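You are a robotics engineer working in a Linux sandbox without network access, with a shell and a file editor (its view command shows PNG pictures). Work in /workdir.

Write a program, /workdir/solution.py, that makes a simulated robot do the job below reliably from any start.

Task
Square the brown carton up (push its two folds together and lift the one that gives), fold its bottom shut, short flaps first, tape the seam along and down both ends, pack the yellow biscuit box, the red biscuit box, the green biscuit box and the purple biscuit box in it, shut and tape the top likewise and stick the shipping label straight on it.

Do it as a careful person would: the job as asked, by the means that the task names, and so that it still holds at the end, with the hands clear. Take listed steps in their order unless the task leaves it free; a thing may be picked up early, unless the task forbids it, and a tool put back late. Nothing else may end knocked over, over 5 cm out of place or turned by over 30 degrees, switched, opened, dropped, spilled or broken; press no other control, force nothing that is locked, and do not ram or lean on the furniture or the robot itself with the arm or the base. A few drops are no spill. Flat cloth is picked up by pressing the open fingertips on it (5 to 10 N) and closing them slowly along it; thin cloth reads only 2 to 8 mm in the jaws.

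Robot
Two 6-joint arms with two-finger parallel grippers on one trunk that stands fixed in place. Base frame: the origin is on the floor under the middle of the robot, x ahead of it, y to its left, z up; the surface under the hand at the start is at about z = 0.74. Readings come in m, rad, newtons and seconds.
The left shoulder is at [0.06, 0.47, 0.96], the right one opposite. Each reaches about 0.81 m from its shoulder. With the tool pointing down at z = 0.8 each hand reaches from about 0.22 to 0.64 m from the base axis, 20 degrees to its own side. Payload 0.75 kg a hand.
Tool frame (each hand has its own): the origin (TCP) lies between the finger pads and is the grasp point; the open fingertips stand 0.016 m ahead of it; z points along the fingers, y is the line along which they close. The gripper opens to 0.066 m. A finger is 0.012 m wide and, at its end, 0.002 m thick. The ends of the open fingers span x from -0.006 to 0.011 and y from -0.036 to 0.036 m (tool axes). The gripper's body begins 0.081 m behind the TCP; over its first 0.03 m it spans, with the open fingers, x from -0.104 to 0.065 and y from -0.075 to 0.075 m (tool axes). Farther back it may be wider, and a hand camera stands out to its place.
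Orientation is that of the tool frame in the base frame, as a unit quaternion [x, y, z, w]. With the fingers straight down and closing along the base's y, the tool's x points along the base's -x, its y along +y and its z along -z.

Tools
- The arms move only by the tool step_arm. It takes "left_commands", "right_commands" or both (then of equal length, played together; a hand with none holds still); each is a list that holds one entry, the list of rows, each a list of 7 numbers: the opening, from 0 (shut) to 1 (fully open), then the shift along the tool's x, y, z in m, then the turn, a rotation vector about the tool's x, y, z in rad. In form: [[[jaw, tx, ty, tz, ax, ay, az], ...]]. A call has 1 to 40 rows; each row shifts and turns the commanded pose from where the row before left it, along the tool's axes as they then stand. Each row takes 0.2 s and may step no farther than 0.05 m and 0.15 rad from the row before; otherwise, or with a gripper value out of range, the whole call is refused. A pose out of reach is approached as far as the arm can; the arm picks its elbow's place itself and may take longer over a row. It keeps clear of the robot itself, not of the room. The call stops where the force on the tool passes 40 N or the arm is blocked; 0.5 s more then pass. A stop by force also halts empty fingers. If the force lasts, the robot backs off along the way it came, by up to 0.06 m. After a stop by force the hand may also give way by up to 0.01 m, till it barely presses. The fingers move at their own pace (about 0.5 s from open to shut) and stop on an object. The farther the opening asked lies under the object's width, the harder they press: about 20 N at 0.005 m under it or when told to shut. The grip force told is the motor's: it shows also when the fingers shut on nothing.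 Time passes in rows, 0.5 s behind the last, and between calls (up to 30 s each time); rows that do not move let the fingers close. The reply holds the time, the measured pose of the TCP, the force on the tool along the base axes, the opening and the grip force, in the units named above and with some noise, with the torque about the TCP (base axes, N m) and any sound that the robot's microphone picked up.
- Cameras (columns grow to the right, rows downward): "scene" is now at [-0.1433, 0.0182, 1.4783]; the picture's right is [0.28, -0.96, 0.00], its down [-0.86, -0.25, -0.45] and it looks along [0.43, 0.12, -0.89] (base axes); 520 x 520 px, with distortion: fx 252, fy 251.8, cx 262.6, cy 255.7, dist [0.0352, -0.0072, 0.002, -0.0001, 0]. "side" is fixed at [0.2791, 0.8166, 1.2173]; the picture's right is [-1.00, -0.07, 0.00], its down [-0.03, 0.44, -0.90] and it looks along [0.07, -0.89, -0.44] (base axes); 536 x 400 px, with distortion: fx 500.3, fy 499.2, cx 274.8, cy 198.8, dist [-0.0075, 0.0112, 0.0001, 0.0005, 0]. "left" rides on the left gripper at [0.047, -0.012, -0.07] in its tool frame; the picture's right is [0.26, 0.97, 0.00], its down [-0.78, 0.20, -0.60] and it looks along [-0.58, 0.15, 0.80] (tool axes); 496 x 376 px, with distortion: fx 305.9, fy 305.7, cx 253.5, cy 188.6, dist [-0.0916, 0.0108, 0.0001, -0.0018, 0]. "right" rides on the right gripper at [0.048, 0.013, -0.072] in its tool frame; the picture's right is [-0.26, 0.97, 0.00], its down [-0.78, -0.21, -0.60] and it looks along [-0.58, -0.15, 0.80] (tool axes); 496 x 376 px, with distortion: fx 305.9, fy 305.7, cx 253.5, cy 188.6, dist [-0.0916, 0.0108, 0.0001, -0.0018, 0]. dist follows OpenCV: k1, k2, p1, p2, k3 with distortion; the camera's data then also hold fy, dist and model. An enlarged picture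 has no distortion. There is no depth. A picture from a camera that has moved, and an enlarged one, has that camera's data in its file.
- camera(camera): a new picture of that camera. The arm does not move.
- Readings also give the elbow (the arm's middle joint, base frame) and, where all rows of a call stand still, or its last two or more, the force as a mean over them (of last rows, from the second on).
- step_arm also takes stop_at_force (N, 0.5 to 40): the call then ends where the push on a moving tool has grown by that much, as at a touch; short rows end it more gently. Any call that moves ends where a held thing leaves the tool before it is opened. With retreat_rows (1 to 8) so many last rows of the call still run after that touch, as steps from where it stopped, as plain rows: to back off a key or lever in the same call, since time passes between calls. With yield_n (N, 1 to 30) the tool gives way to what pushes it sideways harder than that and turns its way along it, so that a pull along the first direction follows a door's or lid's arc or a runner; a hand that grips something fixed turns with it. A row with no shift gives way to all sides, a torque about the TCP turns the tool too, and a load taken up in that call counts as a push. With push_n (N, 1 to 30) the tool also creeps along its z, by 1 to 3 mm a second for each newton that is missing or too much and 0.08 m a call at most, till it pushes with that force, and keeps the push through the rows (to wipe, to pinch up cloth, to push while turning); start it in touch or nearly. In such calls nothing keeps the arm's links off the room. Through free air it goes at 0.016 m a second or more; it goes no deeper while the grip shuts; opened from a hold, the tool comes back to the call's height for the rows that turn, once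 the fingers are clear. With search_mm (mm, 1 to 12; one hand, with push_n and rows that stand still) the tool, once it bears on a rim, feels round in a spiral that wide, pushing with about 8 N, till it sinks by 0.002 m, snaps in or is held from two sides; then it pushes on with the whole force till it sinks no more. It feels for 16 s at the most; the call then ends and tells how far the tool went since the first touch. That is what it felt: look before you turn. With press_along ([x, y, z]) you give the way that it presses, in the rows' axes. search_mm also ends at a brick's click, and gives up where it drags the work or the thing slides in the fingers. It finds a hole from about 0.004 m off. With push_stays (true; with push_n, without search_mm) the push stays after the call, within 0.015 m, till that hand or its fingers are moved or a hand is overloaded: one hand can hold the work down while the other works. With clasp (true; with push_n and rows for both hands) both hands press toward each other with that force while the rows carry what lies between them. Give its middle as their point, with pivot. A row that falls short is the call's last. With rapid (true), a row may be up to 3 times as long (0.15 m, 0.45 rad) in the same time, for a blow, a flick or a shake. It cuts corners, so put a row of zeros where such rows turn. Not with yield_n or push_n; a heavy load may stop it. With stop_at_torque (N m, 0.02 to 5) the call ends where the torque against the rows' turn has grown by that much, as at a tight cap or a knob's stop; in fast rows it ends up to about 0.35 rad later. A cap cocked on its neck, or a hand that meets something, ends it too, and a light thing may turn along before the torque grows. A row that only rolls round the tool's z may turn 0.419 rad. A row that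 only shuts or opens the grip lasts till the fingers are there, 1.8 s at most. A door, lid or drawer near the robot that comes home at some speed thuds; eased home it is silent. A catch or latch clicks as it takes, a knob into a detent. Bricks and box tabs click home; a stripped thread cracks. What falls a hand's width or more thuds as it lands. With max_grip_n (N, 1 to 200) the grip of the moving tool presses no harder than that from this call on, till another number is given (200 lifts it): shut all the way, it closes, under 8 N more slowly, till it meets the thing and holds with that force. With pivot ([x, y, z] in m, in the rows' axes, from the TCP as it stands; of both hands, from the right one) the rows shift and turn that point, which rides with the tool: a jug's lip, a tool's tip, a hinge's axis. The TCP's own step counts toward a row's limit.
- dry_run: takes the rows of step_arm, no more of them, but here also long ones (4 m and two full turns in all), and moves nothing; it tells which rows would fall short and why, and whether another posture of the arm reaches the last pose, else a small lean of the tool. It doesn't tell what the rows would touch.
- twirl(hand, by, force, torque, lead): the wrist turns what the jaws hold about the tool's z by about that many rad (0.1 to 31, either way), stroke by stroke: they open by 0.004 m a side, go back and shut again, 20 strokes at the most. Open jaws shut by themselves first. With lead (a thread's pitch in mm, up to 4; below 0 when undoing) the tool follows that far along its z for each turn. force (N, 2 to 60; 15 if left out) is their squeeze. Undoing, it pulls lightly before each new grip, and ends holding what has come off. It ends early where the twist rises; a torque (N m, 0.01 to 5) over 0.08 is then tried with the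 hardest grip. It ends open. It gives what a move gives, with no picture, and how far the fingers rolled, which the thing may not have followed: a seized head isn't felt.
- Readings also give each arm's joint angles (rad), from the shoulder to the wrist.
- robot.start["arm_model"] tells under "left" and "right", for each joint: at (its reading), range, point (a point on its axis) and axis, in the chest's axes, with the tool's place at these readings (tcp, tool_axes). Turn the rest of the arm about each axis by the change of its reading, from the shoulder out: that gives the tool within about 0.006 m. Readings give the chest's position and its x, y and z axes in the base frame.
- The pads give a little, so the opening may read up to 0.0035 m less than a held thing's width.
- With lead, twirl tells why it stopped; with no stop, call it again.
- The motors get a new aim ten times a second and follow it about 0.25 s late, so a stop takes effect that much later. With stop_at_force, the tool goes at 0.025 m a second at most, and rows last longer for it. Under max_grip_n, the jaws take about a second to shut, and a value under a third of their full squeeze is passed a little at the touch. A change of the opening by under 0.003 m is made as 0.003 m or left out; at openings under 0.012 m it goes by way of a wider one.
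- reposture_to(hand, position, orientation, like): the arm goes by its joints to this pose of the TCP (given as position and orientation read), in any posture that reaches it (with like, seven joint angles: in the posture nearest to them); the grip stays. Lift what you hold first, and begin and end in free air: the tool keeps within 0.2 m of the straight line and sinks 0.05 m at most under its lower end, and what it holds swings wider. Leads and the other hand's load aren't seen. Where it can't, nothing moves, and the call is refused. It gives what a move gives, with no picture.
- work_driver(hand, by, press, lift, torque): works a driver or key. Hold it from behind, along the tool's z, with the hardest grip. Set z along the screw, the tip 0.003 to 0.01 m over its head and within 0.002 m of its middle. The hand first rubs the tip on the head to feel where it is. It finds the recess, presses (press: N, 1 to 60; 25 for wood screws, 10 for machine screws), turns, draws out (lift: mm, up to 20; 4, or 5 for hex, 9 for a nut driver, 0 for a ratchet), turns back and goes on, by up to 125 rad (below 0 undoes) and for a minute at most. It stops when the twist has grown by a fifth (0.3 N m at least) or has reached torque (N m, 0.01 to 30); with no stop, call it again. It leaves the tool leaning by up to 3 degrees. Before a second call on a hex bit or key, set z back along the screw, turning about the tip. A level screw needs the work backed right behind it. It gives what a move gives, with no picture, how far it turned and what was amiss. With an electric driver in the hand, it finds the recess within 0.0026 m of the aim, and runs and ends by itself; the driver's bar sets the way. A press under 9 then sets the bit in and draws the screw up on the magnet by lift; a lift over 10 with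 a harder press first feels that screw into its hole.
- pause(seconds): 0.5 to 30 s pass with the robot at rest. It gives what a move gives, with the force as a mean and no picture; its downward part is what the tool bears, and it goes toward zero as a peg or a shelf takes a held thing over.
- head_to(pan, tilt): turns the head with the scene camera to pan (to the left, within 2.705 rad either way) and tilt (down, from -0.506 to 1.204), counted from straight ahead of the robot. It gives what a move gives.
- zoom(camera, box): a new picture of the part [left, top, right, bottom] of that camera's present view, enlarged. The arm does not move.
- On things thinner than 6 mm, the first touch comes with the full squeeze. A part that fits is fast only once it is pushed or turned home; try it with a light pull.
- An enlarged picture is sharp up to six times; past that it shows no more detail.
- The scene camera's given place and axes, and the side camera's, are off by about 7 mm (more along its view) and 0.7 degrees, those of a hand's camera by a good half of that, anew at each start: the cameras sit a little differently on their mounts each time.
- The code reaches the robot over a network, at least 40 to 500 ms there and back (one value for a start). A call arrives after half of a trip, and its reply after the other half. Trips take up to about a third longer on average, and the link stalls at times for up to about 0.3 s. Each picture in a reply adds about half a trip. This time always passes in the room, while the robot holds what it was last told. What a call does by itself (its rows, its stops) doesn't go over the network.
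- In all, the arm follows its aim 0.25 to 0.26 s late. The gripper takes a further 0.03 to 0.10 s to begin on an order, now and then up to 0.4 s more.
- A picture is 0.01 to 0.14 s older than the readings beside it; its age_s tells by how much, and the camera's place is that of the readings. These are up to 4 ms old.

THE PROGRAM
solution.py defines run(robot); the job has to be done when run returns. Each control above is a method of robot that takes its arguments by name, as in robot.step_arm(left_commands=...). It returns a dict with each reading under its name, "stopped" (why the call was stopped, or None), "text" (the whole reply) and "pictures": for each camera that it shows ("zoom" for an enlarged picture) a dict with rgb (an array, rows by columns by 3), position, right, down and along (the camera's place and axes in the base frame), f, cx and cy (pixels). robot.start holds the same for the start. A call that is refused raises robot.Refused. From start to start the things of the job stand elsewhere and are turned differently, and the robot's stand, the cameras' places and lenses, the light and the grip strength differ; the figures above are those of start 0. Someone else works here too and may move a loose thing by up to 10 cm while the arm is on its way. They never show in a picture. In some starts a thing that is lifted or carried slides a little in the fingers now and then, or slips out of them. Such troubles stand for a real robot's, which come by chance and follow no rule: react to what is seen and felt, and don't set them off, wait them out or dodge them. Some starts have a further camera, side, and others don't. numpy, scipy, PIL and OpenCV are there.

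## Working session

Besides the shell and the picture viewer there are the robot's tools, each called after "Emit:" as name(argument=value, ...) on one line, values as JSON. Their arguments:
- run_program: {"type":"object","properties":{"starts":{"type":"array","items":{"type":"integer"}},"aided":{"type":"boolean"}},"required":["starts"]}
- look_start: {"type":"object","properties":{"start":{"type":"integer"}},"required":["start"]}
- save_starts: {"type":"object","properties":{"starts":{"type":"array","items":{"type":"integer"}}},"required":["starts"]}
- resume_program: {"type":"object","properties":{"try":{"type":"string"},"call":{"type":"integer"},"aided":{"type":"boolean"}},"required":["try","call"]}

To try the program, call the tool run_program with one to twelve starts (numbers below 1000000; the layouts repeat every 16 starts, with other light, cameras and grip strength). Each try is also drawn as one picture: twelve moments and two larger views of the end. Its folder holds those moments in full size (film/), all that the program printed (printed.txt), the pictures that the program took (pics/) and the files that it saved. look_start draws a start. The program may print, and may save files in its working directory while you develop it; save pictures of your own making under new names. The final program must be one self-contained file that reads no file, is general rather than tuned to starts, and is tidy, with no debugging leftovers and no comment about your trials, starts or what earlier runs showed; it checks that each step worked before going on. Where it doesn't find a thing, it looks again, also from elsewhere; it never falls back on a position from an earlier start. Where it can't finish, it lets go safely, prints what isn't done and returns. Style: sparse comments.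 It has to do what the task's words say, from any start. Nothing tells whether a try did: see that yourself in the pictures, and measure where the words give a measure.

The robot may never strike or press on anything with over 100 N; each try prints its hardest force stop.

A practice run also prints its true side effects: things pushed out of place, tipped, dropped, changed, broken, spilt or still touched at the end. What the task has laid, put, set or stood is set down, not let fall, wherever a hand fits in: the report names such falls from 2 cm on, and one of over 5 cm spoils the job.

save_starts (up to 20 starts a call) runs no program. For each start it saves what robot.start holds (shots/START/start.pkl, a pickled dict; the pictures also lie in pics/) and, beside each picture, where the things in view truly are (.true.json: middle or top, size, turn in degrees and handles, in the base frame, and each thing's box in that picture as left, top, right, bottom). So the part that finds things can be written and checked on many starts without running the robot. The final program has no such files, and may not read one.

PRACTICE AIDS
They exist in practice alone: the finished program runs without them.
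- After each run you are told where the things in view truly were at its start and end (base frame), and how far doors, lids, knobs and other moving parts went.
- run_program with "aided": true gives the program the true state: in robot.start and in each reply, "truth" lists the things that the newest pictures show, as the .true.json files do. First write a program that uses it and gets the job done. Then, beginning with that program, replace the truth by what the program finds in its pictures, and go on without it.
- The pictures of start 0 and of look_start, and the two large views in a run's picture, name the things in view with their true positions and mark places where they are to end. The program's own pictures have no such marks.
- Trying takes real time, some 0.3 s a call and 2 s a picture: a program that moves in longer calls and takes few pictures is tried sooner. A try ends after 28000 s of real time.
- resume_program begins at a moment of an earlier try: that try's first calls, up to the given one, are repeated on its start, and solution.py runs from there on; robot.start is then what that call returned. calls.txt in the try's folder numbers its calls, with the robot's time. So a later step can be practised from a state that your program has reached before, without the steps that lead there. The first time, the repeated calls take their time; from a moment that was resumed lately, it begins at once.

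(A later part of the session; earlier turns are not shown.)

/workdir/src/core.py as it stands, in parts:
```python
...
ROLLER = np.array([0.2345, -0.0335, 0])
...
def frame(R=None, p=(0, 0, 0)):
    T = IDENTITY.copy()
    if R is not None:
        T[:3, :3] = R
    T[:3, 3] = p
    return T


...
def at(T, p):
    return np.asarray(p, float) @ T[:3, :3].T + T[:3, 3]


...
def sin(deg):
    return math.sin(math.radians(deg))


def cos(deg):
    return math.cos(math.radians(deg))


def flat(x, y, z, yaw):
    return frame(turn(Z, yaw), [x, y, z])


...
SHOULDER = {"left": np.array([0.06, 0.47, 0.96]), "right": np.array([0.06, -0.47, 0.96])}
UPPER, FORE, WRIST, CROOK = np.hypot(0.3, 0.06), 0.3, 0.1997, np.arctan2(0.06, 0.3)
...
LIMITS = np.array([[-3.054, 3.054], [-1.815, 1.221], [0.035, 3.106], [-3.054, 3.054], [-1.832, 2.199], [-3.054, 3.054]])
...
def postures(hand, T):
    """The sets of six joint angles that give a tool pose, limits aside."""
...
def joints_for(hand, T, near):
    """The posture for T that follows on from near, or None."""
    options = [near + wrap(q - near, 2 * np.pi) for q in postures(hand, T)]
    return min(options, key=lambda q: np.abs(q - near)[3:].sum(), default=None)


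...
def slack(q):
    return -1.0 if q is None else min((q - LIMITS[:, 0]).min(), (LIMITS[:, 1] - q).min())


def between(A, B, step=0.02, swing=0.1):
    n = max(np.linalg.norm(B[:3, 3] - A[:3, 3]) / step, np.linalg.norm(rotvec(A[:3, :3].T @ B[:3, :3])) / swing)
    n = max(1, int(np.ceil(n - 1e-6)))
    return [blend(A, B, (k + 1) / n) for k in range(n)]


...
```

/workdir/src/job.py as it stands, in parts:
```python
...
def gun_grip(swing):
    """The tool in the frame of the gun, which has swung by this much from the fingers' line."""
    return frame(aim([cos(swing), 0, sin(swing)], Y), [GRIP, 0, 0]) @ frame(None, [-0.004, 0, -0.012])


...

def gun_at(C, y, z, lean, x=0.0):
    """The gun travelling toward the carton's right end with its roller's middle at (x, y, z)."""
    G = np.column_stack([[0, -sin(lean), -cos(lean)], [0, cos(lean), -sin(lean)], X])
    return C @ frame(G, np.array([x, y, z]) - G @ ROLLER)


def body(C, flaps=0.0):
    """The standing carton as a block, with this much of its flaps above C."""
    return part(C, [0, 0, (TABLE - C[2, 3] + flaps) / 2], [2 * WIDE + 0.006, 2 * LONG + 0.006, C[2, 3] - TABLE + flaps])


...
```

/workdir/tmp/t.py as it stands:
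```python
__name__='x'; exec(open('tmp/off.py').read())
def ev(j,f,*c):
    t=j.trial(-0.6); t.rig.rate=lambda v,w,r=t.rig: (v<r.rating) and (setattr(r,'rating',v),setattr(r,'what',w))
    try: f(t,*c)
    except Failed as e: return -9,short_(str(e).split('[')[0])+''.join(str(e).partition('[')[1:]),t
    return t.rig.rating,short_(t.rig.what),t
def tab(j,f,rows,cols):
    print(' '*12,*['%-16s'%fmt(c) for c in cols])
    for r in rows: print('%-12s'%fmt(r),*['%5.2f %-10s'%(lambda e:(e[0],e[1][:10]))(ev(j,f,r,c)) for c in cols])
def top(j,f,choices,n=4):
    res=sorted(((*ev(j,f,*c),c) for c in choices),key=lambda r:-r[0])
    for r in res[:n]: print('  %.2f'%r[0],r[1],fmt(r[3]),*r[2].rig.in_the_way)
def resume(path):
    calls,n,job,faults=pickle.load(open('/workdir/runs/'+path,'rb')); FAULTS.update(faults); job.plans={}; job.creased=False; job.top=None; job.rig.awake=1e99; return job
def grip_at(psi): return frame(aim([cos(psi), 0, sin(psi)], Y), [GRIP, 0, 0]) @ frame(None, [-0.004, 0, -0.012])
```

```bash
cd /workdir && cut -c1-160 runs/095_start24/log.txt | grep -v "held\|poised\|  [0-9]* \[" | head -70
```

```text
## step 8 packing the boxes try 0 call 686 t=1382 real=111
  687 see carton [0.282 0.000274 -0.372 89.3 -46.2 0.185 -2.06 0.0667] 0.82 ?
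  688 contents [91, 128, 4, 81]
  top box (0.017 0.008 -10) 0.0395
  697 see near red [0.00298 0.000466 -1.01] 0.67 
  699 gripped red: lag [0 -1 0] [-0 -0 -0] o 48.7 58.4 0.280 0.000 -0 th89  ft-40
  707 down: lag [-1 -1 2] [0 0 -0] o 48.7 58.4 0.280 0.000 -0 th89  ft-40
  top box (0.015 0.000 1) 0.0261
## step 9 folding the top try 0 call 712 t=1422 real=135
  713 see carton [0.282 0.000231 -0.32 89.3 -45.8 0.173 -2.23 0.123] 0.80 ?
  722 short over: lag [-4 11 -12] [-6 -10 -14] o 0.0 0.0 0.280 -0.000 -0 th89  ft-40 lt135 rt135
  729 see carton [0.282 -0.000156 -0.328 89.5 -47.1 81.8 -2.14 77.4] 0.81 ?
  rated bend_at 0.99 [(0.350 -0.025 30)]
  rated rehearse 1.00 [(0.370 -0.030 30)]
  rated long_flaps 0.99 [(0.282 -0.000 -0) {-1: np.float64(-47.119996668174934), 1: np.float64(-0.0)} (0.350 -0.025 30) (0.370 -0.030 30)]
?? 733 ["right hand out of reach, approached as far as the arm can: row 16 (row 16: the arm can't take that pose from this posture; short by 0.016 m and 0.087 r
  741 pinched: lag [-0 0 2] [-1 -2 -1] o 2.3 2.3 0.282 -0.001 -0 th89  ft-48 lt81 rt81
  744 slid: lag [4 0 3] [3 -2 1] o 2.3 2.3 0.346 -0.025 30 th89  lt81 rt81
  746 bent: lag [-3 2 -9] [-8 3 -9] o 4.0 4.6 0.354 -0.028 26 th90  bt73 ft72 lt97 rt94
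  755 see carton [0.37 -0.0317 28.5 90.7 39.3 83.9 39.4 84.8] 0.82 ?
## step 10 taping the top try 0 call 755 t=1597 real=241
  756 see carton [0.37 -0.0316 28.5 90.7 39.4 84.6 38.8 84.7] 0.81 ?
  757 see gun [0.483 -0.329 -3.73] 0.69 
  764 pressed: lag [-3 5 -6] [3 -5 -1] o 43.0 26.5 0.371 -0.032 28 th91 bt90 ft90 lt90 rt90
  766 see carton [0.37 -0.0302 28.4 89 90.1 90 90 90] 0.76 0.371 -0.032 28 th91 bt90 ft90 lt90 rt90
  778 hanging: lag [-2 5 -6] [3 -4 6] o 43.0 21.6 0.371 -0.032 28 th91 bt90 ft90 lt90 rt90 roller [-38 -391 18] lean 18
  784 swung: lag [-3 6 -7] [-0 -2 4] o 43.0 21.6 0.371 -0.032 28 th91 bt90 ft90 lt90 rt90 roller [-213 -368 53] lean -1
   795 heard: rip
   797 heard: rip
   801 heard: snap
  812 pinned: lag [-6 1 -8] [-2 2 -8] o 0.0 21.6 0.371 -0.032 28 th91 bt90 ft90 lt90 rt90 roller [6 -155 96] lean -20
  814 see carton [0.372 -0.0305 27.8 90.9 89.8 90 89.8 90] 0.81 0.371 -0.032 28 th91 bt90 ft90 lt90 rt90
   826 heard: rip
   829 heard: rip
   835 heard: rip
   837 heard: rip, rip, rip, rip
   851 heard: rip
  851 bear -0.115: lag [-8 2 -8] [2 -4 0] o 0.0 21.8 0.370 -0.031 29 th91 bt90 ft90 lt90 rt90 roller [-4 -116 -15] lean -78
  853 bear -0.110: lag [-8 2 -8] [1 -0 1] o 0.0 21.8 0.370 -0.031 29 th91 bt90 ft90 lt90 rt90 roller [-4 -116 -15] lean -78
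   856 heard: rip
   859 heard: snap
  864 swung back: lag [-8 -0 -8] [3 3 3] o 0.0 21.6 0.370 -0.031 29 th91 bt90 ft90 lt90 rt90 roller [17 -424 16] lean 16
  866 nose: lag [-8 -0 -8] [-2 -1 -13] o 0.0 21.6 0.370 -0.031 29 th91 bt90 ft90 lt90 rt90 roller [31 -427 -73] lean 17
  868 half: lag [-8 -0 -8] [-3 1 -6] o 0.0 21.6 0.370 -0.031 29 th91 bt90 ft90 lt90 rt90 roller [33 -429 -67] lean 30
  870 laid: lag [-8 -0 -8] [-0 3 -2] o 0.0 21.6 0.370 -0.031 29 th91 bt90 ft90 lt90 rt90
  878 see gun [0.48 -0.333 -2.93] 0.69 
  879 see carton [0.371 -0.0306 28.7 90.8 85.5 90 86.2 90] 0.74 ?
  880 tape ok 0.55
  885 tape ok 0.54
  890 tape ok 0.63
## step 11 sticking the label on try 0 call 890 t=1818 real=432
  891 see carton [0.371 -0.0306 28.5 90.7 89.9 90 89.9 90] 0.73 ?
  894 see feeder [0.479 0.17 11.6] 0.63 true [0.478, 0.17, 0.815] -79.0 0
  903 peeled: lag [-2 1 -3] [4 -1 -0] o 0.0 65.7 0.371 -0.031 29 th91 bt90 ft90 lt90
  905 see carton [0.371 -0.0306 28.7 90.9 90 90 89.9 90] 0.73 0.371 -0.031 29 th91 bt90 ft90 lt90
  909 see label [0.00182 -0.000389 -0.317 0.433 -1.78] 0.86 true [0.346, -0.054, 0.876] -152.0 32
  912 see label [-0.00139 0.0013 -0.374 -0.293 -1.24] 0.85 true [0.343, -0.052, 0.875] -151.0 33
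  917 laid: lag [-3 -1 -1] [-0 -1 -2] o 0.0 29.6 0.371 -0.031 29 th91 bt90 ft90 lt90 rt90
  938 see carton [0.371 -0.0297 28.1 90.7 89.9 90 89.9 90] 0.72 ?
  941 see label [-0.000283 0.00172 1.21 4.14e-05 -0.000126] 0.98 true [0.342, -0.043, 0.835] -151.0 0
## end 942 ? real=489
```

```bash
cd /workdir && grep -n -B6 -A3 "^!! [0-9]" runs/090_start19/log.txt | cut -c1-220 | head -30; grep -n -B12 -A12 "cannot reach" runs/090_start19/log.txt | cut -c1-200
```

```text
9-  110 see board [0.631 -0.0627 -0.0547] 0.45 
10-## step 1 squaring the carton try 0 call 111 t=139 real=286
11-  119 see carton [0.332 0.00177 -0.0848 2.43] 0.80 ?
12-  rated rehearse 0.92 [(0.332 0.002 -0)]
13-  rated square 0.96 [(0.332 0.002 -0) 2 0.06 -0.025 15]
14-  felt [3.24 -0.278]
15:!! 139 step_arm stopped in row 2 (left hand): the force on the tool passed its limit at 46 N (the readings are from  
16-!! TROUBLE 139 stopped in row 2 (left hand): the force on the tool passed its limit at 46 N (the readings are from after the  ['square_up', 'open_up', 'square', 'press']
17-## step 1 squaring the carton try 1 call 149 t=225 real=351
18-  157 see carton [0.333 0.00591 -0.495 2.32] 0.81 ?
105-  400 see carton [0.317 -0.0283 29.2 91.6 90 90 89.9 90] 0.76 0.317 -0.030 30 th89 
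106-  401 held 0.66 err [1 -1 -1] psi 38
107-  403 held 0.64 err [-3 0 -4] psi 38
108-  406 poised (0.145, 0.05, -20): lag [-3 1 -6] [1 -0 1] o 0.0 21.8 0.317 -0.030 30 th89  roller [0 145 53] lean -20
109-  409 held 0.50 err [2 2 -7] psi 38
110-  412 poised (0.135, -0.034, -8, 0.004): lag [-3 2 -6] [0 -1 -1] o 0.0 21.8 0.317 -0.030 30 th89  roller [1 136 -27] lean -8
111-   414 heard: rip
112-  414 [ 0.06  -0.034  3.     0.004]: lag [-3 1 -6] [18 -9 1] o 0.0 22.5 0.317 -0.030 30 th89  roller [-1 115 -34] lean -7
113-  416 held 0.45 err [10 2 -9] psi 35
114-   417 heard: rip
115-  417 [0.06  0.    3.    0.005]: lag [-3 1 -6] [16 -8 -3] o 0.0 22.7 0.317 -0.030 30 th89  roller [4 113 4] lean -6
116-  420 held 0.69 err [1 0 -4] psi 35
117:!! TROUBLE 420 the right hand cannot reach [0.27 0.06 1.18] ['tape', 'pin_and_strip', 'strip', 'poise', 'place']
118-   426 heard: snap
119-  428 swung back: lag [2 -1 -4] [1 5 0] o 19.9 21.6 0.317 -0.030 30 th89  roller [26 -417 -30] lean 20
120-  430 nose: lag [2 -1 -5] [0 4 -2] o 19.9 21.6 0.317 -0.030 30 th89  roller [23 -418 -138] lean 20
121-  432 half: lag [2 -1 -5] [-6 -0 -11] o 19.9 21.6 0.317 -0.030 30 th89  roller [15 -411 -134] lean 29
122-  434 laid: lag [2 -1 -6] [-11 -2 -6] o 19.9 21.6 0.317 -0.030 30 th89 
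123-## step 4 taping the bottom try 1 call 439 t=703 real=742
124-  444 see gun [0.421 -0.32 -2.93] 0.68 
125-  446 see carton [0.317 -0.0293 29.4 91.1 89.5 90 91.1 90] 0.75 ?
126-  447 see gun [0.421 -0.32 -2.95] 0.68 
127-  rated press_and_tack 0.97 [23 0]
128-  457 pressed: lag [-1 2 -6] [2 -3 -14] o 42.4 52.7 0.317 -0.029 30 th89 
129-  459 see carton [0.316 -0.0285 29.4 90.3 90 90 90.3 90] 0.74 0.317 -0.029 30 th89 
```

```bash
cd /workdir && cat > /tmp/b.py <<'EOF'
exec(open('tmp/t.py').read())
j=resume('090_start19/cp4.pkl'); C=flat(0.317,-0.0283,j.C[2,3],29.2)
print(LIMITS.T)
for psi in (41,38,35,32):
  for st in ((0.115,0,-6),(0.12,0.03,-8),(0.1,0.035,-8),(0.145,0.05,-20),(0,0.07,-20)):
    out=[]
    for d in (0,-4,-8,4):
        T=gun_at(C,st[0],st[1],st[2]+d)@gun_grip(psi); qs=postures('right',T) or [joints_for('right',T,np.array([1,0.3,1,0,1.5,0]))]
        q=max(qs,key=slack); out.append('%5.2f'%slack(q)+('j%d'%(1+np.argmin(np.minimum(q-LIMITS[:,0],LIMITS[:,1]-q))) if q is not None else '--'))
    print(psi,st,*out)
EOF
python3 /tmp/b.py; grep -h "psi" runs/090*/log.txt | awk '{print $NF}' | sort -n | uniq -c | tr '\n' ' '
```

```text
[[-3.054 -1.815  0.035 -3.054 -1.832 -3.054]
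 [ 3.054  1.221  3.106  3.054  2.199  3.054]]
41 (0.115, 0, -6)  0.76j2  0.86j2  0.95j2  0.53j3
41 (0.12, 0.03, -8)  0.61j3  0.82j3  0.94j2 -1.00--
41 (0.1, 0.035, -8)  0.73j3  0.90j3  1.00j2  0.48j3
41 (0.145, 0.05, -20)  0.91j3  1.02j2  1.09j2  0.73j3
41 (0, 0.07, -20)  1.13j5  1.19j5  1.25j5  1.06j5
38 (0.115, 0, -6)  0.67j3  0.83j2  0.92j2  0.33j3
38 (0.12, 0.03, -8)  0.48j3  0.74j3  0.91j2 -1.00--
38 (0.1, 0.035, -8)  0.62j3  0.82j3  0.97j2 -1.00--
38 (0.145, 0.05, -20)  0.84j3  0.99j2  1.07j2  0.63j3
38 (0, 0.07, -20)  1.06j5  1.12j5  1.18j5  0.99j5
35 (0.115, 0, -6)  0.55j3  0.78j3  0.89j2 -1.00--
35 (0.12, 0.03, -8) -1.00--  0.63j3  0.84j3 -1.00--
35 (0.1, 0.035, -8)  0.48j3  0.73j3  0.91j3 -1.00--
35 (0.145, 0.05, -20)  0.76j3  0.95j3  1.04j2  0.50j3
35 (0, 0.07, -20)  0.98j5  1.05j5  1.11j5  0.91j5
32 (0.115, 0, -6)  0.37j3  0.69j3  0.86j2 -1.00--
32 (0.12, 0.03, -8) -1.00--  0.50j3  0.76j3 -1.00--
32 (0.1, 0.035, -8) -1.00--  0.63j3  0.83j3 -1.00--
32 (0.145, 0.05, -20)  0.67j3  0.88j3  1.01j2  0.27j3
32 (0, 0.07, -20)  0.91j5  0.98j5  1.03j5  0.83j5
      2 16       2 17       2 19       1 20       1 28       2 30       2 31       2 32       3 35       7 36       8 37      27 38      27 39      36 40      29 41      21 42       7 43       6 44       4 45       2 46 
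```

```bash
cd /workdir && grep -n "WRIST, \|FORE, \|FORE =" src/core.py | head -3; cat > /tmp/e7.py <<'EOF'
exec(open('/workdir/tmp/ed.py').read())
between('job','def gun_at(','def body(','''def gun_at(C, H, y, z, lean, x=0.0):
    """The hand with grip H on the gun whose roller is at (x, y, z), leaning further where the arm would be at full stretch."""
    for lean in range(lean, lean - 12, -2):
        G = np.column_stack([[0, -sin(lean), -cos(lean)], [0, cos(lean), -sin(lean)], X])
        T = C @ frame(G, np.array([x, y, z]) - G @ ROLLER) @ H
        if np.linalg.norm(at(T, -WRIST * Z) - SHOULDER["right"]) < 0.598:
            break
    return T


''')
import re
s=open('/workdir/src/job.py').read()
s,n=re.subn(r'gun_at\(C, ((?:[^()]|\([^()]*\))*)\) @ H', r'gun_at(C, H, \1)', s); print(n)
open('/workdir/src/job.py','w').write(s)
EOF
python3 /tmp/e7.py; grep -n "gun_at" src/*.py | cut -c1-170; ./B 'watch=True, tries=4'; ./O 3 11 0 6
```

```text
121:UPPER, FORE, WRIST, CROOK = np.hypot(0.3, 0.06), 0.3, 0.1997, np.arctan2(0.06, 0.3)
140:    axes = np.array([[-down * x, -down * y, -out * r], [-y * FORE, x * FORE, 0], [out * x, out * y, -down * r]]) / (r * FORE)
5
src/job.py:40:def gun_at(C, H, y, z, lean, x=0.0):
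src/job.py:471:        self.rig.go("right", [gun_at(C, H, *step) for step in steps], **{"speed": 0.04, "rest": 1, **options})
src/job.py:477:        self.rig.go("right", [gun_at(C, H, *step) for step in steps], **{"speed": 0.1, "spin": 0.5, "rest": 1, **options})
src/job.py:479:        self.rig.place(right=gun_at(C, H, *steps[-1]), speed=0.06, within=0.002)
src/job.py:523:            rig.move(right=gun_at(C, H, y, -0.006, -80, -0.003), push={"right": GUN_WEIGHT + 6 * along, "left": -22 * Z - 4 * along}, speed=0.04, rest=1)
src/job.py:531:        rig.move(right=gun_at(C, H, y - 0.025, z + 0.002, -80), push={"right": GUN_WEIGHT, "left": -22 * Z}, speed=0.04)
== 3 square_up 1 5s | bottom_up 0.92 L/deck 0s | fold 1 1s | tape 1 0s | tip_over 1 0s | top_up 0.92 L/deck 0s | open_wide 1 0s | pack 1 yellow 0s | fold 0.91 L/feeder 2s | tape 1 0s | stick_label 1 0s | 
== 11 aside purple aside yellow square_up 0.90 Rjoints 52s | bottom_up 0.92 L/deck 0s | fold 1 1s | tape 0.83 Rload/deck 0s | tip_over 1 0s | top_up 0.92 L/deck 0s | open_wide 1 0s | pack 0.55 R/feeder 0s | fold 1 3s | tape 0.83 Rload/deck 0s | stick_label 0.85 L/feeder 0s | 
== 0 aside purple aside red square_up 0.68 L/feeder 53s | bottom_up 0.92 L/deck 0s | fold 1 1s | tape 1 0s | tip_over 0.60 R/roll 0s | top_up 0.92 L/deck 0s | open_wide 1 0s | pack 0.97 Lload/feeder green 0s | fold 0.60 R/roll 19s | tape 1 0s | stick_label 0.85 L/feeder 1s | 
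== 6 square_up 0.70 L/deck 16s | bottom_up 0.80 L/deck 0s | fold 1 1s | tape 1 0s | tip_over 0.88 L/label 0s | top_up 0.66 L/deck 0s | open_wide 1 0s | pack 1 green 0s | fold 0.45 Ljoints 22s | tape 0.80 Rload/label 0s | stick_label 0.69 L/feeder 1s | 
```

```bash
cd /workdir && rm -rf tmp/src_096 && cp -r src tmp/src_096 && ./B 'watch=True, tries=4'
cat S
```

```text
#!/bin/bash
# ./S RUN : short summary of a run's logs
cd /workdir; for d in $(ls -d runs/$1_start* | sort -t t -k3 -n); do echo "== ${d#*_start}: $(tail -1 $d/printed.txt | cut -c1-90) | $(grep '^##' $d/log.txt | tail -1 | cut -c4-90)"; grep "^!!\|  aside\|snap, rip\|tape [0-9]" $d/log.txt | cut -c1-${W:-170} | head -${N:-8}; done
```

Emit:
run_program(starts=[32,33,34,36,37,38,39,40,41,43,44,46], aided=true)

```text
start 32: the program ran to its end; ended at 1853 s after 955 calls; force stops 0; side effects: none; picture: runs/096_start32/film.png
truly, at the start (base frame, m): yellow biscuit box middle [0.527, 0.162, 0.756], turned 110.0 degrees; brown carton inside top [0.212, 0.024, 0.811], turned -102.0 degrees; red biscuit box middle [0.4, 0.151, 0.756], turned 57.0 degrees; green biscuit box middle [0.523, 0.033, 0.756], turned -115.0 degrees; purple biscuit box middle [0.419, -0.078, 0.756], turned 0.0 degrees; shipping label middle [0.362, 0.313, 0.815], turned -91.0 degrees; label feeder middle [0.4, 0.312, 0.777], turned -91.0 degrees; baked pineapple tart middle [0.407, 0.437, 0.759], turned -43.0 degrees; cashew cookie middle [0.349, 0.437, 0.759], turned 51.0 degrees; brown carton back top flap middle [0.302, -0.133, 0.75], turned to 0.0 degrees (shut 90.0, open 0.0); brown carton back wall middle [0.224, -0.116, 0.75], turned to 178.0 degrees (shut 90.0, open 0.0); cashew cookie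 middle [0.407, 0.495, 0.759], turned -43.0 degrees; brown carton front top flap middle [0.33, 0.0, 0.742], turned to 0.0 degrees (shut 90.0, open 0.0); brown carton left top flap middle [0.332, 0.032, 0.748], turned to 0.0 degrees (shut 90.0, open 0.0); chocolate tart middle [0.349, 0.495, 0.759], turned 51.0 degrees; brown carton left wall middle [0.258, 0.048, 0.748], turned to 2.0 degrees (shut 90.0, open 0.0)
truly, at the end (base frame, m): brown carton middle [0.436, 0.003, 0.787], turned -61.0 degrees; yellow biscuit box middle [0.389, -0.014, 0.76], turned -151.0 degrees; brown carton inside top [0.376, -0.031, 0.748], turned -61.0 degrees; red biscuit box middle [0.391, -0.024, 0.793], turned 29.0 degrees; green biscuit box middle [0.423, -0.08, 0.764], turned 28.0 degrees; purple biscuit box middle [0.362, 0.042, 0.764], turned 28.0 degrees; shipping label middle [0.411, -0.011, 0.835], turned -152.0 degrees; chocolate tart middle [0.291, 0.495, 0.759], turned -43.0 degrees; baked pineapple tart middle [0.233, 0.495, 0.759], turned 4.0 degrees; cashew cookie middle [0.291, 0.437, 0.759], turned 4.0 degrees; baked pineapple tart middle [0.291, 0.553, 0.759], turned 51.0 degrees; chocolate tart middle [0.233, 0.437, 0.759], turned -90.0 degrees; cashew cookie middle [0.233, 0.553, 0.759], turned -90.0 degrees; chocolate tart middle [0.349, 0.495, 0.759], turned 51.0 degrees; cashew cookie middle [0.349, 0.437, 0.759], turned 51.0 degrees; chocolate tart middle [0.349, 0.553, 0.759], turned 4.0 degrees
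truly, parts that move: brown carton back top flap turns from 90 (shut) to 0 (open) degrees: 0 at the start, -0.1 to 90.4 on the way, 90.1 at the end; brown carton back wall turns from 90 (shut) to 0 (open) degrees: 178 at the start, 45 to 178 on the way, 90 at the end; brown carton front top flap turns from 90 (shut) to 0 (open) degrees: 0 at the start, -73 to 90.4 on the way, 90.1 at the end; brown carton left top flap turns from 90 (shut) to 0 (open) degrees: 0 at the start, -0.3 to 134.4 on the way, 89.8 at the end; brown carton left wall turns from 90 (shut) to 0 (open) degrees: 2 at the start, 2 to 135 on the way, 90 at the end; brown carton left bottom flap turns from 90 (shut) to 0 (open) degrees: 0 at the start, -2.6 to 142.4 on the way, 89.7 at the end; brown carton front bottom flap turns from 90 (shut) to 0 (open) degrees: 0 at the start, -0.3 to 90.5 on the way, 90 at the end; brown carton back bottom flap turns from 90 (shut) to 0 (open) degrees: 0 at the start, -0.3 to 90.5 on the way, 90 at the end
Done.

start 33: the program ran to its end; ended at 1542 s after 856 calls; force stops 0; side effects: none; picture: runs/096_start33/film.png
truly, at the start (base frame, m): brown carton middle [0.295, -0.024, 0.742], turned -98.0 degrees; yellow biscuit box middle [0.493, 0.064, 0.756], turned -78.0 degrees; brown carton inside top [0.256, -0.019, 0.811], turned -98.0 degrees; red biscuit box middle [0.543, -0.03, 0.756], turned 8.0 degrees; green biscuit box middle [0.464, -0.177, 0.756], turned -4.0 degrees; purple biscuit box middle [0.566, -0.171, 0.756], turned 99.0 degrees; shipping label middle [0.4, 0.187, 0.815], turned -91.0 degrees; label feeder middle [0.438, 0.187, 0.777], turned -91.0 degrees; brown carton left wall middle [0.3, 0.008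, 0.748], turned to 2.0 degrees (shut 90.0, open 0.0); brown carton back wall middle [0.277, -0.158, 0.75], turned to 178.0 degrees (shut 90.0, open 0.0); brown carton back top flap middle [0.357, -0.169, 0.75], turned to 0.0 degrees (shut 90.0, open 0.0); brown carton left top flap middle [0.375, -0.002, 0.748], turned to 0.0 degrees (shut 90.0, open 0.0); brown carton left bottom flap middle [0.224, 0.018, 0.748], turned to 0.0 degrees (shut 90.0, open 0.0); brown carton right wall middle [0.273, -0.19, 0.744], turned to 2.0 degrees (shut 90.0, open 0.0); brown carton right top flap middle [0.348, -0.2, 0.744], turned to -0.0 degrees (shut 90.0, open 0.0); brown carton back bottom flap middle [0.198, -0.147, 0.75], turned to 0.0 degrees (shut 90.0, open 0.0)
truly, at the end (base frame, m): brown carton middle [0.43, 0.002, 0.787], turned -61.0 degrees; yellow biscuit box middle [0.42, -0.071, 0.764], turned 26.0 degrees; brown carton inside top [0.369, -0.031, 0.748], turned -61.0 degrees; red biscuit box middle [0.387, -0.017, 0.76], turned 28.0 degrees; green biscuit box middle [0.382, -0.023, 0.793], turned -152.0 degrees; purple biscuit box middle [0.357, 0.036, 0.764], turned 29.0 degrees; shipping label middle [0.341, -0.047, 0.835], turned -151.0 degrees; cashew cookie middle [0.283, 0.453, 0.759], turned -90.0 degrees; tiffin handle middle [0.32, 0.595, 0.769], turned -90.0 degrees; baked pineapple tart middle [0.341, 0.453, 0.759], turned 51.0 degrees; black thumb nut middle [0.25, 0.563, 0.749], turned -90.0 degrees; baked pineapple tart middle [0.283, 0.395, 0.759], turned 4.0 degrees; chocolate tart middle [0.341, 0.395, 0.759], turned -43.0 degrees; chocolate tart middle [0.399, 0.453, 0.759], turned 4.0 degrees; chocolate tart middle [0.283, 0.337, 0.759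], turned -90.0 degrees; chocolate tart middle [0.399, 0.395, 0.759], turned 51.0 degrees
truly, parts that move: brown carton left wall turns from 90 (shut) to 0 (open) degrees: 2 at the start, 2 to 135 on the way, 90.1 at the end; brown carton back wall turns from 90 (shut) to 0 (open) degrees: 178 at the start, 45 to 178 on the way, 89.9 at the end; brown carton back top flap turns from 90 (shut) to 0 (open) degrees: 0 at the start, 0 to 90.4 on the way, 90.4 at the end; brown carton left top flap turns from 90 (shut) to 0 (open) degrees: 0 at the start, -0.9 to 134.6 on the way, 90 at the end; brown carton left bottom flap turns from 90 (shut) to 0 (open) degrees: 0 at the start, -0.9 to 142.2 on the way, 89.7 at the end; brown carton right wall turns from 90 (shut) to 0 (open) degrees: 2 at the start, 2 to 135 on the way, 90.1 at the end; brown carton right top flap turns from 90 (shut) to 0 (open) degrees: -0 at the start, -0.5 to 134.7 on the way, 90 at the end; brown carton back bottom flap turns from 90 (shut) to 0 (open) degrees: 0 at the start, -0.4 to 90.6 on the way, 90 at the end
Done.

start 34: the program ran to its end; ended at 1613 s after 909 calls; force stops 0; side effects: none; picture: runs/096_start34/film.png
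truly, at the start (base frame, m): brown carton middle [0.364, -0.065, 0.742], turned -101.0 degrees; yellow biscuit box middle [0.561, -0.026, 0.756], turned -134.0 degrees; brown carton inside top [0.325, -0.057, 0.811], turned -101.0 degrees; red biscuit box middle [0.371, 0.125, 0.756], turned -65.0 degrees; green biscuit box middle [0.526, -0.167, 0.756], turned -2.0 degrees; purple biscuit box middle [0.511, -0.259, 0.756], turned 1.0 degrees; shipping label middle [0.496, 0.124, 0.815], turned -85.0 degrees; brown carton left bottom flap middle [0.296, -0.018, 0.748], turned to 0.0 degrees (shut 90.0, open 0.0); brown carton left wall middle [0.37, -0.033, 0.748], turned to 2.0 degrees (shut 90.0, open 0.0); brown carton back wall middle [0.338, -0.197, 0.75], turned to 178.0 degrees (shut 90.0, open 0.0); brown carton back bottom flap middle [0.259, -0.181, 0.75], turned to 0.0 degrees (shut 90.0, open 0.0); label feeder middle [0.533, 0.127, 0.777], turned -85.0 degrees; brown carton front bottom flap middle [0.285, -0.049, 0.742], turned to 0.0 degrees (shut 90.0, open 0.0); brown carton left top flap middle [0.445, -0.048, 0.748], turned to 0.0 degrees (shut 90.0, open 0.0); brown carton back top flap middle [0.416, -0.213, 0.75], turned to 0.0 degrees (shut 90.0, open 0.0); cashew cookie middle [0.341, 0.287, 0.759], turned 4.0 degrees
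truly, at the end (base frame, m): brown carton middle [0.43, 0.0, 0.787], turned -63.0 degrees; yellow biscuit box middle [0.407, -0.073, 0.764], turned -158.0 degrees; brown carton inside top [0.368, -0.032, 0.748], turned -63.0 degrees; red biscuit box middle [0.381, -0.013, 0.762], turned -154.0 degrees; green biscuit box middle [0.385, -0.028, 0.794], turned 24.0 degrees; purple biscuit box middle [0.348, 0.038, 0.764], turned -149.0 degrees; shipping label middle [0.337, -0.045, 0.835], turned -153.0 degrees; tiffin handle middle [0.32, 0.545, 0.769], turned -90.0 degrees; black thumb nut middle [0.25, 0.513, 0.749], turned -90.0 degrees; cashew cookie middle [0.283, 0.403, 0.759], turned -90.0 degrees; baked pineapple tart middle [0.341, 0.403, 0.759], turned 51.0 degrees; baked pineapple tart middle [0.283, 0.345, 0.759], turned 4.0 degrees; chocolate tart middle [0.399, 0.403, 0.759], turned 4.0 degrees; chocolate tart middle [0.341, 0.345, 0.759], turned -43.0 degrees; tiffin carrier base middle [0.44, 0.55, 0.803], turned -90.0 degrees; chocolate tart middle [0.399, 0.345, 0.759], turned 51.0 degrees
truly, parts that move: brown carton left bottom flap turns from 90 (shut) to 0 (open) degrees: 0 at the start, -1.3 to 141 on the way, 89.7 at the end; brown carton left wall turns from 90 (shut) to 0 (open) degrees: 2 at the start, 2 to 135 on the way, 90.7 at the end; brown carton back wall turns from 90 (shut) to 0 (open) degrees: 178 at the start, 45 to 178 on the way, 89.3 at the end; brown carton back bottom flap turns from 90 (shut) to 0 (open) degrees: 0 at the start, 0 to 90.4 on the way, 90 at the end; brown carton front bottom flap turns from 90 (shut) to 0 (open) degrees: 0 at the start, -1.3 to 90.4 on the way, 90 at the end; brown carton left top flap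 turns from 90 (shut) to 0 (open) degrees: 0 at the start, -2 to 134.6 on the way, 90 at the end; brown carton back top flap turns from 90 (shut) to 0 (open) degrees: 0 at the start, -0.2 to 90.4 on the way, 90.4 at the end; brown carton front top flap turns from 90 (shut) to 0 (open) degrees: 0 at the start, -74.9 to 90.4 on the way, 89.8 at the end
Done.

start 36: the program ran to its end; ended at 1511 s after 861 calls; force stops 0; side effects: none; picture: runs/096_start36/film.png
truly, at the start (base frame, m): brown carton middle [0.38, -0.048, 0.742], turned -90.0 degrees; yellow biscuit box middle [0.381, 0.138, 0.756], turned 106.0 degrees; brown carton inside top [0.34, -0.048, 0.811], turned -90.0 degrees; red biscuit box middle [0.577, -0.03, 0.756], turned 4.0 degrees; green biscuit box middle [0.578, -0.138, 0.756], turned 176.0 degrees; purple biscuit box middle [0.565, -0.239, 0.756], turned -2.0 degrees; shipping label middle [0.483, 0.15, 0.815], turned -90.0 degrees; brown carton back wall middle [0.38, -0.182, 0.75], turned to 178.0 degrees (shut 90.0, open 0.0); brown carton right wall middle [0.38, -0.215, 0.744], turned to 2.0 degrees (shut 90.0, open 0.0); brown carton back bottom flap middle [0.3, -0.182, 0.75], turned to 0.0 degrees (shut 90.0, open 0.0); brown carton right bottom flap middle [0.304, -0.215, 0.744], turned to -0.0 degrees (shut 90.0, open 0.0); brown carton back top flap middle [0.46, -0.183, 0.75], turned to 0.0 degrees (shut 90.0, open 0.0); brown carton right top flap middle [0.456, -0.215, 0.744], turned to -0.0 degrees (shut 90.0, open 0.0); red tape gun middle [0.433, -0.377, 0.769], turned 0.0 degrees; brown carton front bottom flap middle [0.3, -0.048, 0.742], turned to 0.0 degrees (shut 90.0, open 0.0);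 brown carton left bottom flap middle [0.304, -0.015, 0.748], turned to 0.0 degrees (shut 90.0, open 0.0)
truly, at the end (base frame, m): brown carton middle [0.434, 0.003, 0.787], turned -62.0 degrees; yellow biscuit box middle [0.386, -0.022, 0.793], turned -153.0 degrees; brown carton inside top [0.373, -0.029, 0.748], turned -62.0 degrees; red biscuit box middle [0.386, -0.016, 0.76], turned 24.0 degrees; green biscuit box middle [0.357, 0.039, 0.764], turned -149.0 degrees; purple biscuit box middle [0.424, -0.071, 0.764], turned 25.0 degrees; shipping label middle [0.342, -0.042, 0.835], turned -151.0 degrees; tiffin handle middle [0.37, 0.545, 0.769], turned -90.0 degrees; black thumb nut middle [0.3, 0.513, 0.749], turned -90.0 degrees; cashew cookie middle [0.333, 0.403, 0.759], turned -90.0 degrees; baked pineapple tart middle [0.391, 0.403, 0.759], turned 51.0 degrees; baked pineapple tart middle [0.333, 0.345, 0.759], turned 4.0 degrees; chocolate tart middle [0.391, 0.345, 0.759], turned -43.0 degrees; chocolate tart middle [0.449, 0.403, 0.759], turned 4.0 degrees; chocolate tart middle [0.333, 0.287, 0.759], turned -90.0 degrees; red tape gun middle [0.436, -0.38, 0.769], turned -6.0 degrees
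truly, parts that move: brown carton back wall turns from 90 (shut) to 0 (open) degrees: 178 at the start, 45 to 178 on the way, 89.9 at the end; brown carton right wall turns from 90 (shut) to 0 (open) degrees: 2 at the start, 2 to 135 on the way, 90.1 at the end; brown carton back bottom flap turns from 90 (shut) to 0 (open) degrees: 0 at the start, -0.5 to 90.6 on the way, 90 at the end; brown carton right bottom flap turns from 90 (shut) to 0 (open) degrees: -0 at the start, -1 to 141.3 on the way, 89.7 at the end; brown carton back top flap turns from 90 (shut) to 0 (open) degrees: 0 at the start, 0 to 90.4 on the way, 90.3 at the end; brown carton right top flap turns from 90 (shut) to 0 (open) degrees: -0 at the start, -0.9 to 134.7 on the way, 90 at the end; brown carton front bottom flap turns from 90 (shut) to 0 (open) degrees: 0 at the start, 0 to 90.6 on the way, 90 at the end; brown carton left bottom flap turns from 90 (shut) to 0 (open) degrees: 0 at the start, -1.3 to 141.9 on the way, 89.7 at the end
Done.

start 37: the program ran to its end; ended at 1502 s after 825 calls; force stops 0; side effects: none; picture: runs/096_start37/film.png
truly, at the start (base frame, m): brown carton middle [0.33, -0.098, 0.742], turned -90.0 degrees; yellow biscuit box middle [0.515, -0.037, 0.756], turned 2.0 degrees; brown carton inside top [0.29, -0.098, 0.811], turned -90.0 degrees; red biscuit box middle [0.515, -0.121, 0.756], turned -1.0 degrees; green biscuit box middle [0.515, -0.205, 0.756], turned 1.0 degrees; purple biscuit box middle [0.498, -0.303, 0.756], turned 60.0 degrees; shipping label middle [0.433, 0.1, 0.815], turned -90.0 degrees; red tape gun middle [0.384, -0.427, 0.769], turned 0.0 degrees; brown carton right top flap middle [0.406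, -0.265, 0.744], turned to -0.0 degrees (shut 90.0, open 0.0); brown carton back top flap middle [0.41, -0.232, 0.75], turned to 0.0 degrees (shut 90.0, open 0.0); brown carton right wall middle [0.33, -0.265, 0.744], turned to 2.0 degrees (shut 90.0, open 0.0); brown carton back wall middle [0.33, -0.232, 0.75], turned to 178.0 degrees (shut 90.0, open 0.0); brown carton left bottom flap middle [0.254, -0.065, 0.748], turned to 0.0 degrees (shut 90.0, open 0.0); brown carton left wall middle [0.33, -0.065, 0.748], turned to 2.0 degrees (shut 90.0, open 0.0); brown carton right bottom flap middle [0.254, -0.265, 0.744], turned to -0.0 degrees (shut 90.0, open 0.0); brown carton front bottom flap middle [0.25, -0.098, 0.742], turned to 0.0 degrees (shut 90.0, open 0.0)
truly, at the end (base frame, m): brown carton middle [0.413, 0.005, 0.787], turned -59.0 degrees; yellow biscuit box middle [0.332, 0.035, 0.764], turned 34.0 degrees; brown carton inside top [0.354, -0.031, 0.748], turned -59.0 degrees; red biscuit box middle [0.371, -0.014, 0.76], turned 30.0 degrees; green biscuit box middle [0.405, -0.071, 0.764], turned 26.0 degrees; purple biscuit box middle [0.37, -0.02, 0.793], turned 32.0 degrees; shipping label middle [0.329, -0.046, 0.835], turned -151.0 degrees; tiffin handle middle [0.32, 0.495, 0.769], turned -90.0 degrees; black thumb nut middle [0.25, 0.463, 0.749], turned -90.0 degrees; cashew cookie middle [0.283, 0.353, 0.759], turned -90.0 degrees; red tape gun middle [0.385, -0.427, 0.769], turned -11.0 degrees; baked pineapple tart middle [0.341, 0.353, 0.759], turned 51.0 degrees; yellow tiffin tier middle [0.295, 0.65, 0.755], turned 0.0 degrees; tiffin carrier base middle [0.44, 0.5, 0.803], turned -90.0 degrees; chocolate tart middle [0.399, 0.353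, 0.759], turned 4.0 degrees; baked pineapple tart middle [0.283, 0.295, 0.759], turned 4.0 degrees
truly, parts that move: brown carton right top flap turns from 90 (shut) to 0 (open) degrees: -0 at the start, -2.1 to 134.8 on the way, 90 at the end; brown carton back top flap turns from 90 (shut) to 0 (open) degrees: 0 at the start, -0.6 to 90.4 on the way, 90.3 at the end; brown carton right wall turns from 90 (shut) to 0 (open) degrees: 2 at the start, 2 to 135 on the way, 90.2 at the end; brown carton back wall turns from 90 (shut) to 0 (open) degrees: 178 at the start, 45 to 178 on the way, 89.8 at the end; brown carton left bottom flap turns from 90 (shut) to 0 (open) degrees: 0 at the start, -0.9 to 139.1 on the way, 89.7 at the end; brown carton left wall turns from 90 (shut) to 0 (open) degrees: 2 at the start, 2 to 135 on the way, 90.2 at the end; brown carton right bottom flap turns from 90 (shut) to 0 (open) degrees: -0 at the start, -1.1 to 142.1 on the way, 89.7 at the end; brown carton front bottom flap turns from 90 (shut) to 0 (open) degrees: 0 at the start, -1.2 to 90.5 on the way, 90 at the end
Done.

start 38: the program ran to its end; ended at 1622 s after 884 calls; force stops 0; side effects: none; picture: runs/096_start38/film.png
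truly, at the start (base frame, m): brown carton middle [0.367, -0.024, 0.742], turned -114.0 degrees; yellow biscuit box middle [0.523, 0.175, 0.756], turned 85.0 degrees; brown carton inside top [0.331, -0.008, 0.811], turned -114.0 degrees; red biscuit box middle [0.538, 0.074, 0.756], turned -81.0 degrees; green biscuit box middle [0.541, -0.069, 0.756], turned -31.0 degrees; purple biscuit box middle [0.534, -0.194, 0.756], turned -35.0 degrees; shipping label middle [0.345, 0.192, 0.815], turned -82.0 degrees; label feeder middle [0.382, 0.197, 0.777], turned -82.0 degrees; brown carton back wall middle [0.313, -0.147, 0.75], turned to 178.0 degrees (shut 90.0, open 0.0); cashew cookie middle [0.341, 0.337, 0.759], turned 4.0 degrees; cashew cookie middle [0.399, 0.337, 0.759], turned 51.0 degrees; brown carton back top flap middle [0.386, -0.179, 0.75], turned to 0.0 degrees (shut 90.0, open 0.0); brown carton back bottom flap middle [0.239, -0.115, 0.75], turned to 0.0 degrees (shut 90.0, open 0.0); chocolate tart middle [0.283, 0.337, 0.759], turned -90.0 degrees; baked pineapple tart middle [0.457, 0.337, 0.759], turned -43.0 degrees; brown carton right bottom flap middle [0.23, -0.146, 0.744], turned to -0.0 degrees (shut 90.0, open 0.0)
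truly, at the end (base frame, m): brown carton middle [0.438, 0.005, 0.787], turned -60.0 degrees; yellow biscuit box middle [0.365, 0.036, 0.764], turned 34.0 degrees; brown carton inside top [0.377, -0.03, 0.748], turned -60.0 degrees; red biscuit box middle [0.394, -0.017, 0.793], turned 29.0 degrees; green biscuit box middle [0.427, -0.078, 0.764], turned 24.0 degrees; purple biscuit box middle [0.398, -0.019, 0.76], turned -151.0 degrees; shipping label middle [0.408, -0.013, 0.835], turned -152.0 degrees; tiffin handle middle [0.32, 0.595, 0.769], turned -90.0 degrees; cashew cookie middle [0.283, 0.453, 0.759], turned -90.0 degrees; baked pineapple tart middle [0.341, 0.453, 0.759], turned 51.0 degrees; black thumb nut middle [0.25, 0.563, 0.749], turned -90.0 degrees; baked pineapple tart middle [0.283, 0.395, 0.759], turned 4.0 degrees; chocolate tart middle [0.341, 0.395, 0.759], turned -43.0 degrees; chocolate tart middle [0.399, 0.453, 0.759], turned 4.0 degrees; chocolate tart middle [0.283, 0.337, 0.759], turned -90.0 degrees; chocolate tart middle [0.399, 0.395, 0.759], turned 51.0 degrees
truly, parts that move: brown carton back wall turns from 90 (shut) to 0 (open) degrees: 178 at the start, 45 to 178 on the way, 89.7 at the end; brown carton back top flap turns from 90 (shut) to 0 (open) degrees: 0 at the start, -0.9 to 90.4 on the way, 90.1 at the end; brown carton back bottom flap turns from 90 (shut) to 0 (open) degrees: 0 at the start, -0.9 to 90.5 on the way, 90 at the end; brown carton right bottom flap turns from 90 (shut) to 0 (open) degrees: -0 at the start, -0.2 to 142 on the way, 89.7 at the end; brown carton left wall turns from 90 (shut) to 0 (open) degrees: 2 at the start, 2 to 135 on the way, 90.3 at the end; brown carton left bottom flap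 turns from 90 (shut) to 0 (open) degrees: 0 at the start, -2.4 to 141.8 on the way, 89.7 at the end; brown carton front bottom flap turns from 90 (shut) to 0 (open) degrees: 0 at the start, -1.1 to 90.5 on the way, 90 at the end; brown carton left top flap turns from 90 (shut) to 0 (open) degrees: 0 at the start, -2.1 to 134.6 on the way, 89.8 at the end
Done.

start 39: the program ran to its end; ended at 1110 s after 549 calls; force stops 1, the hardest at 40 N; side effects: none; picture: runs/096_start39/film.png
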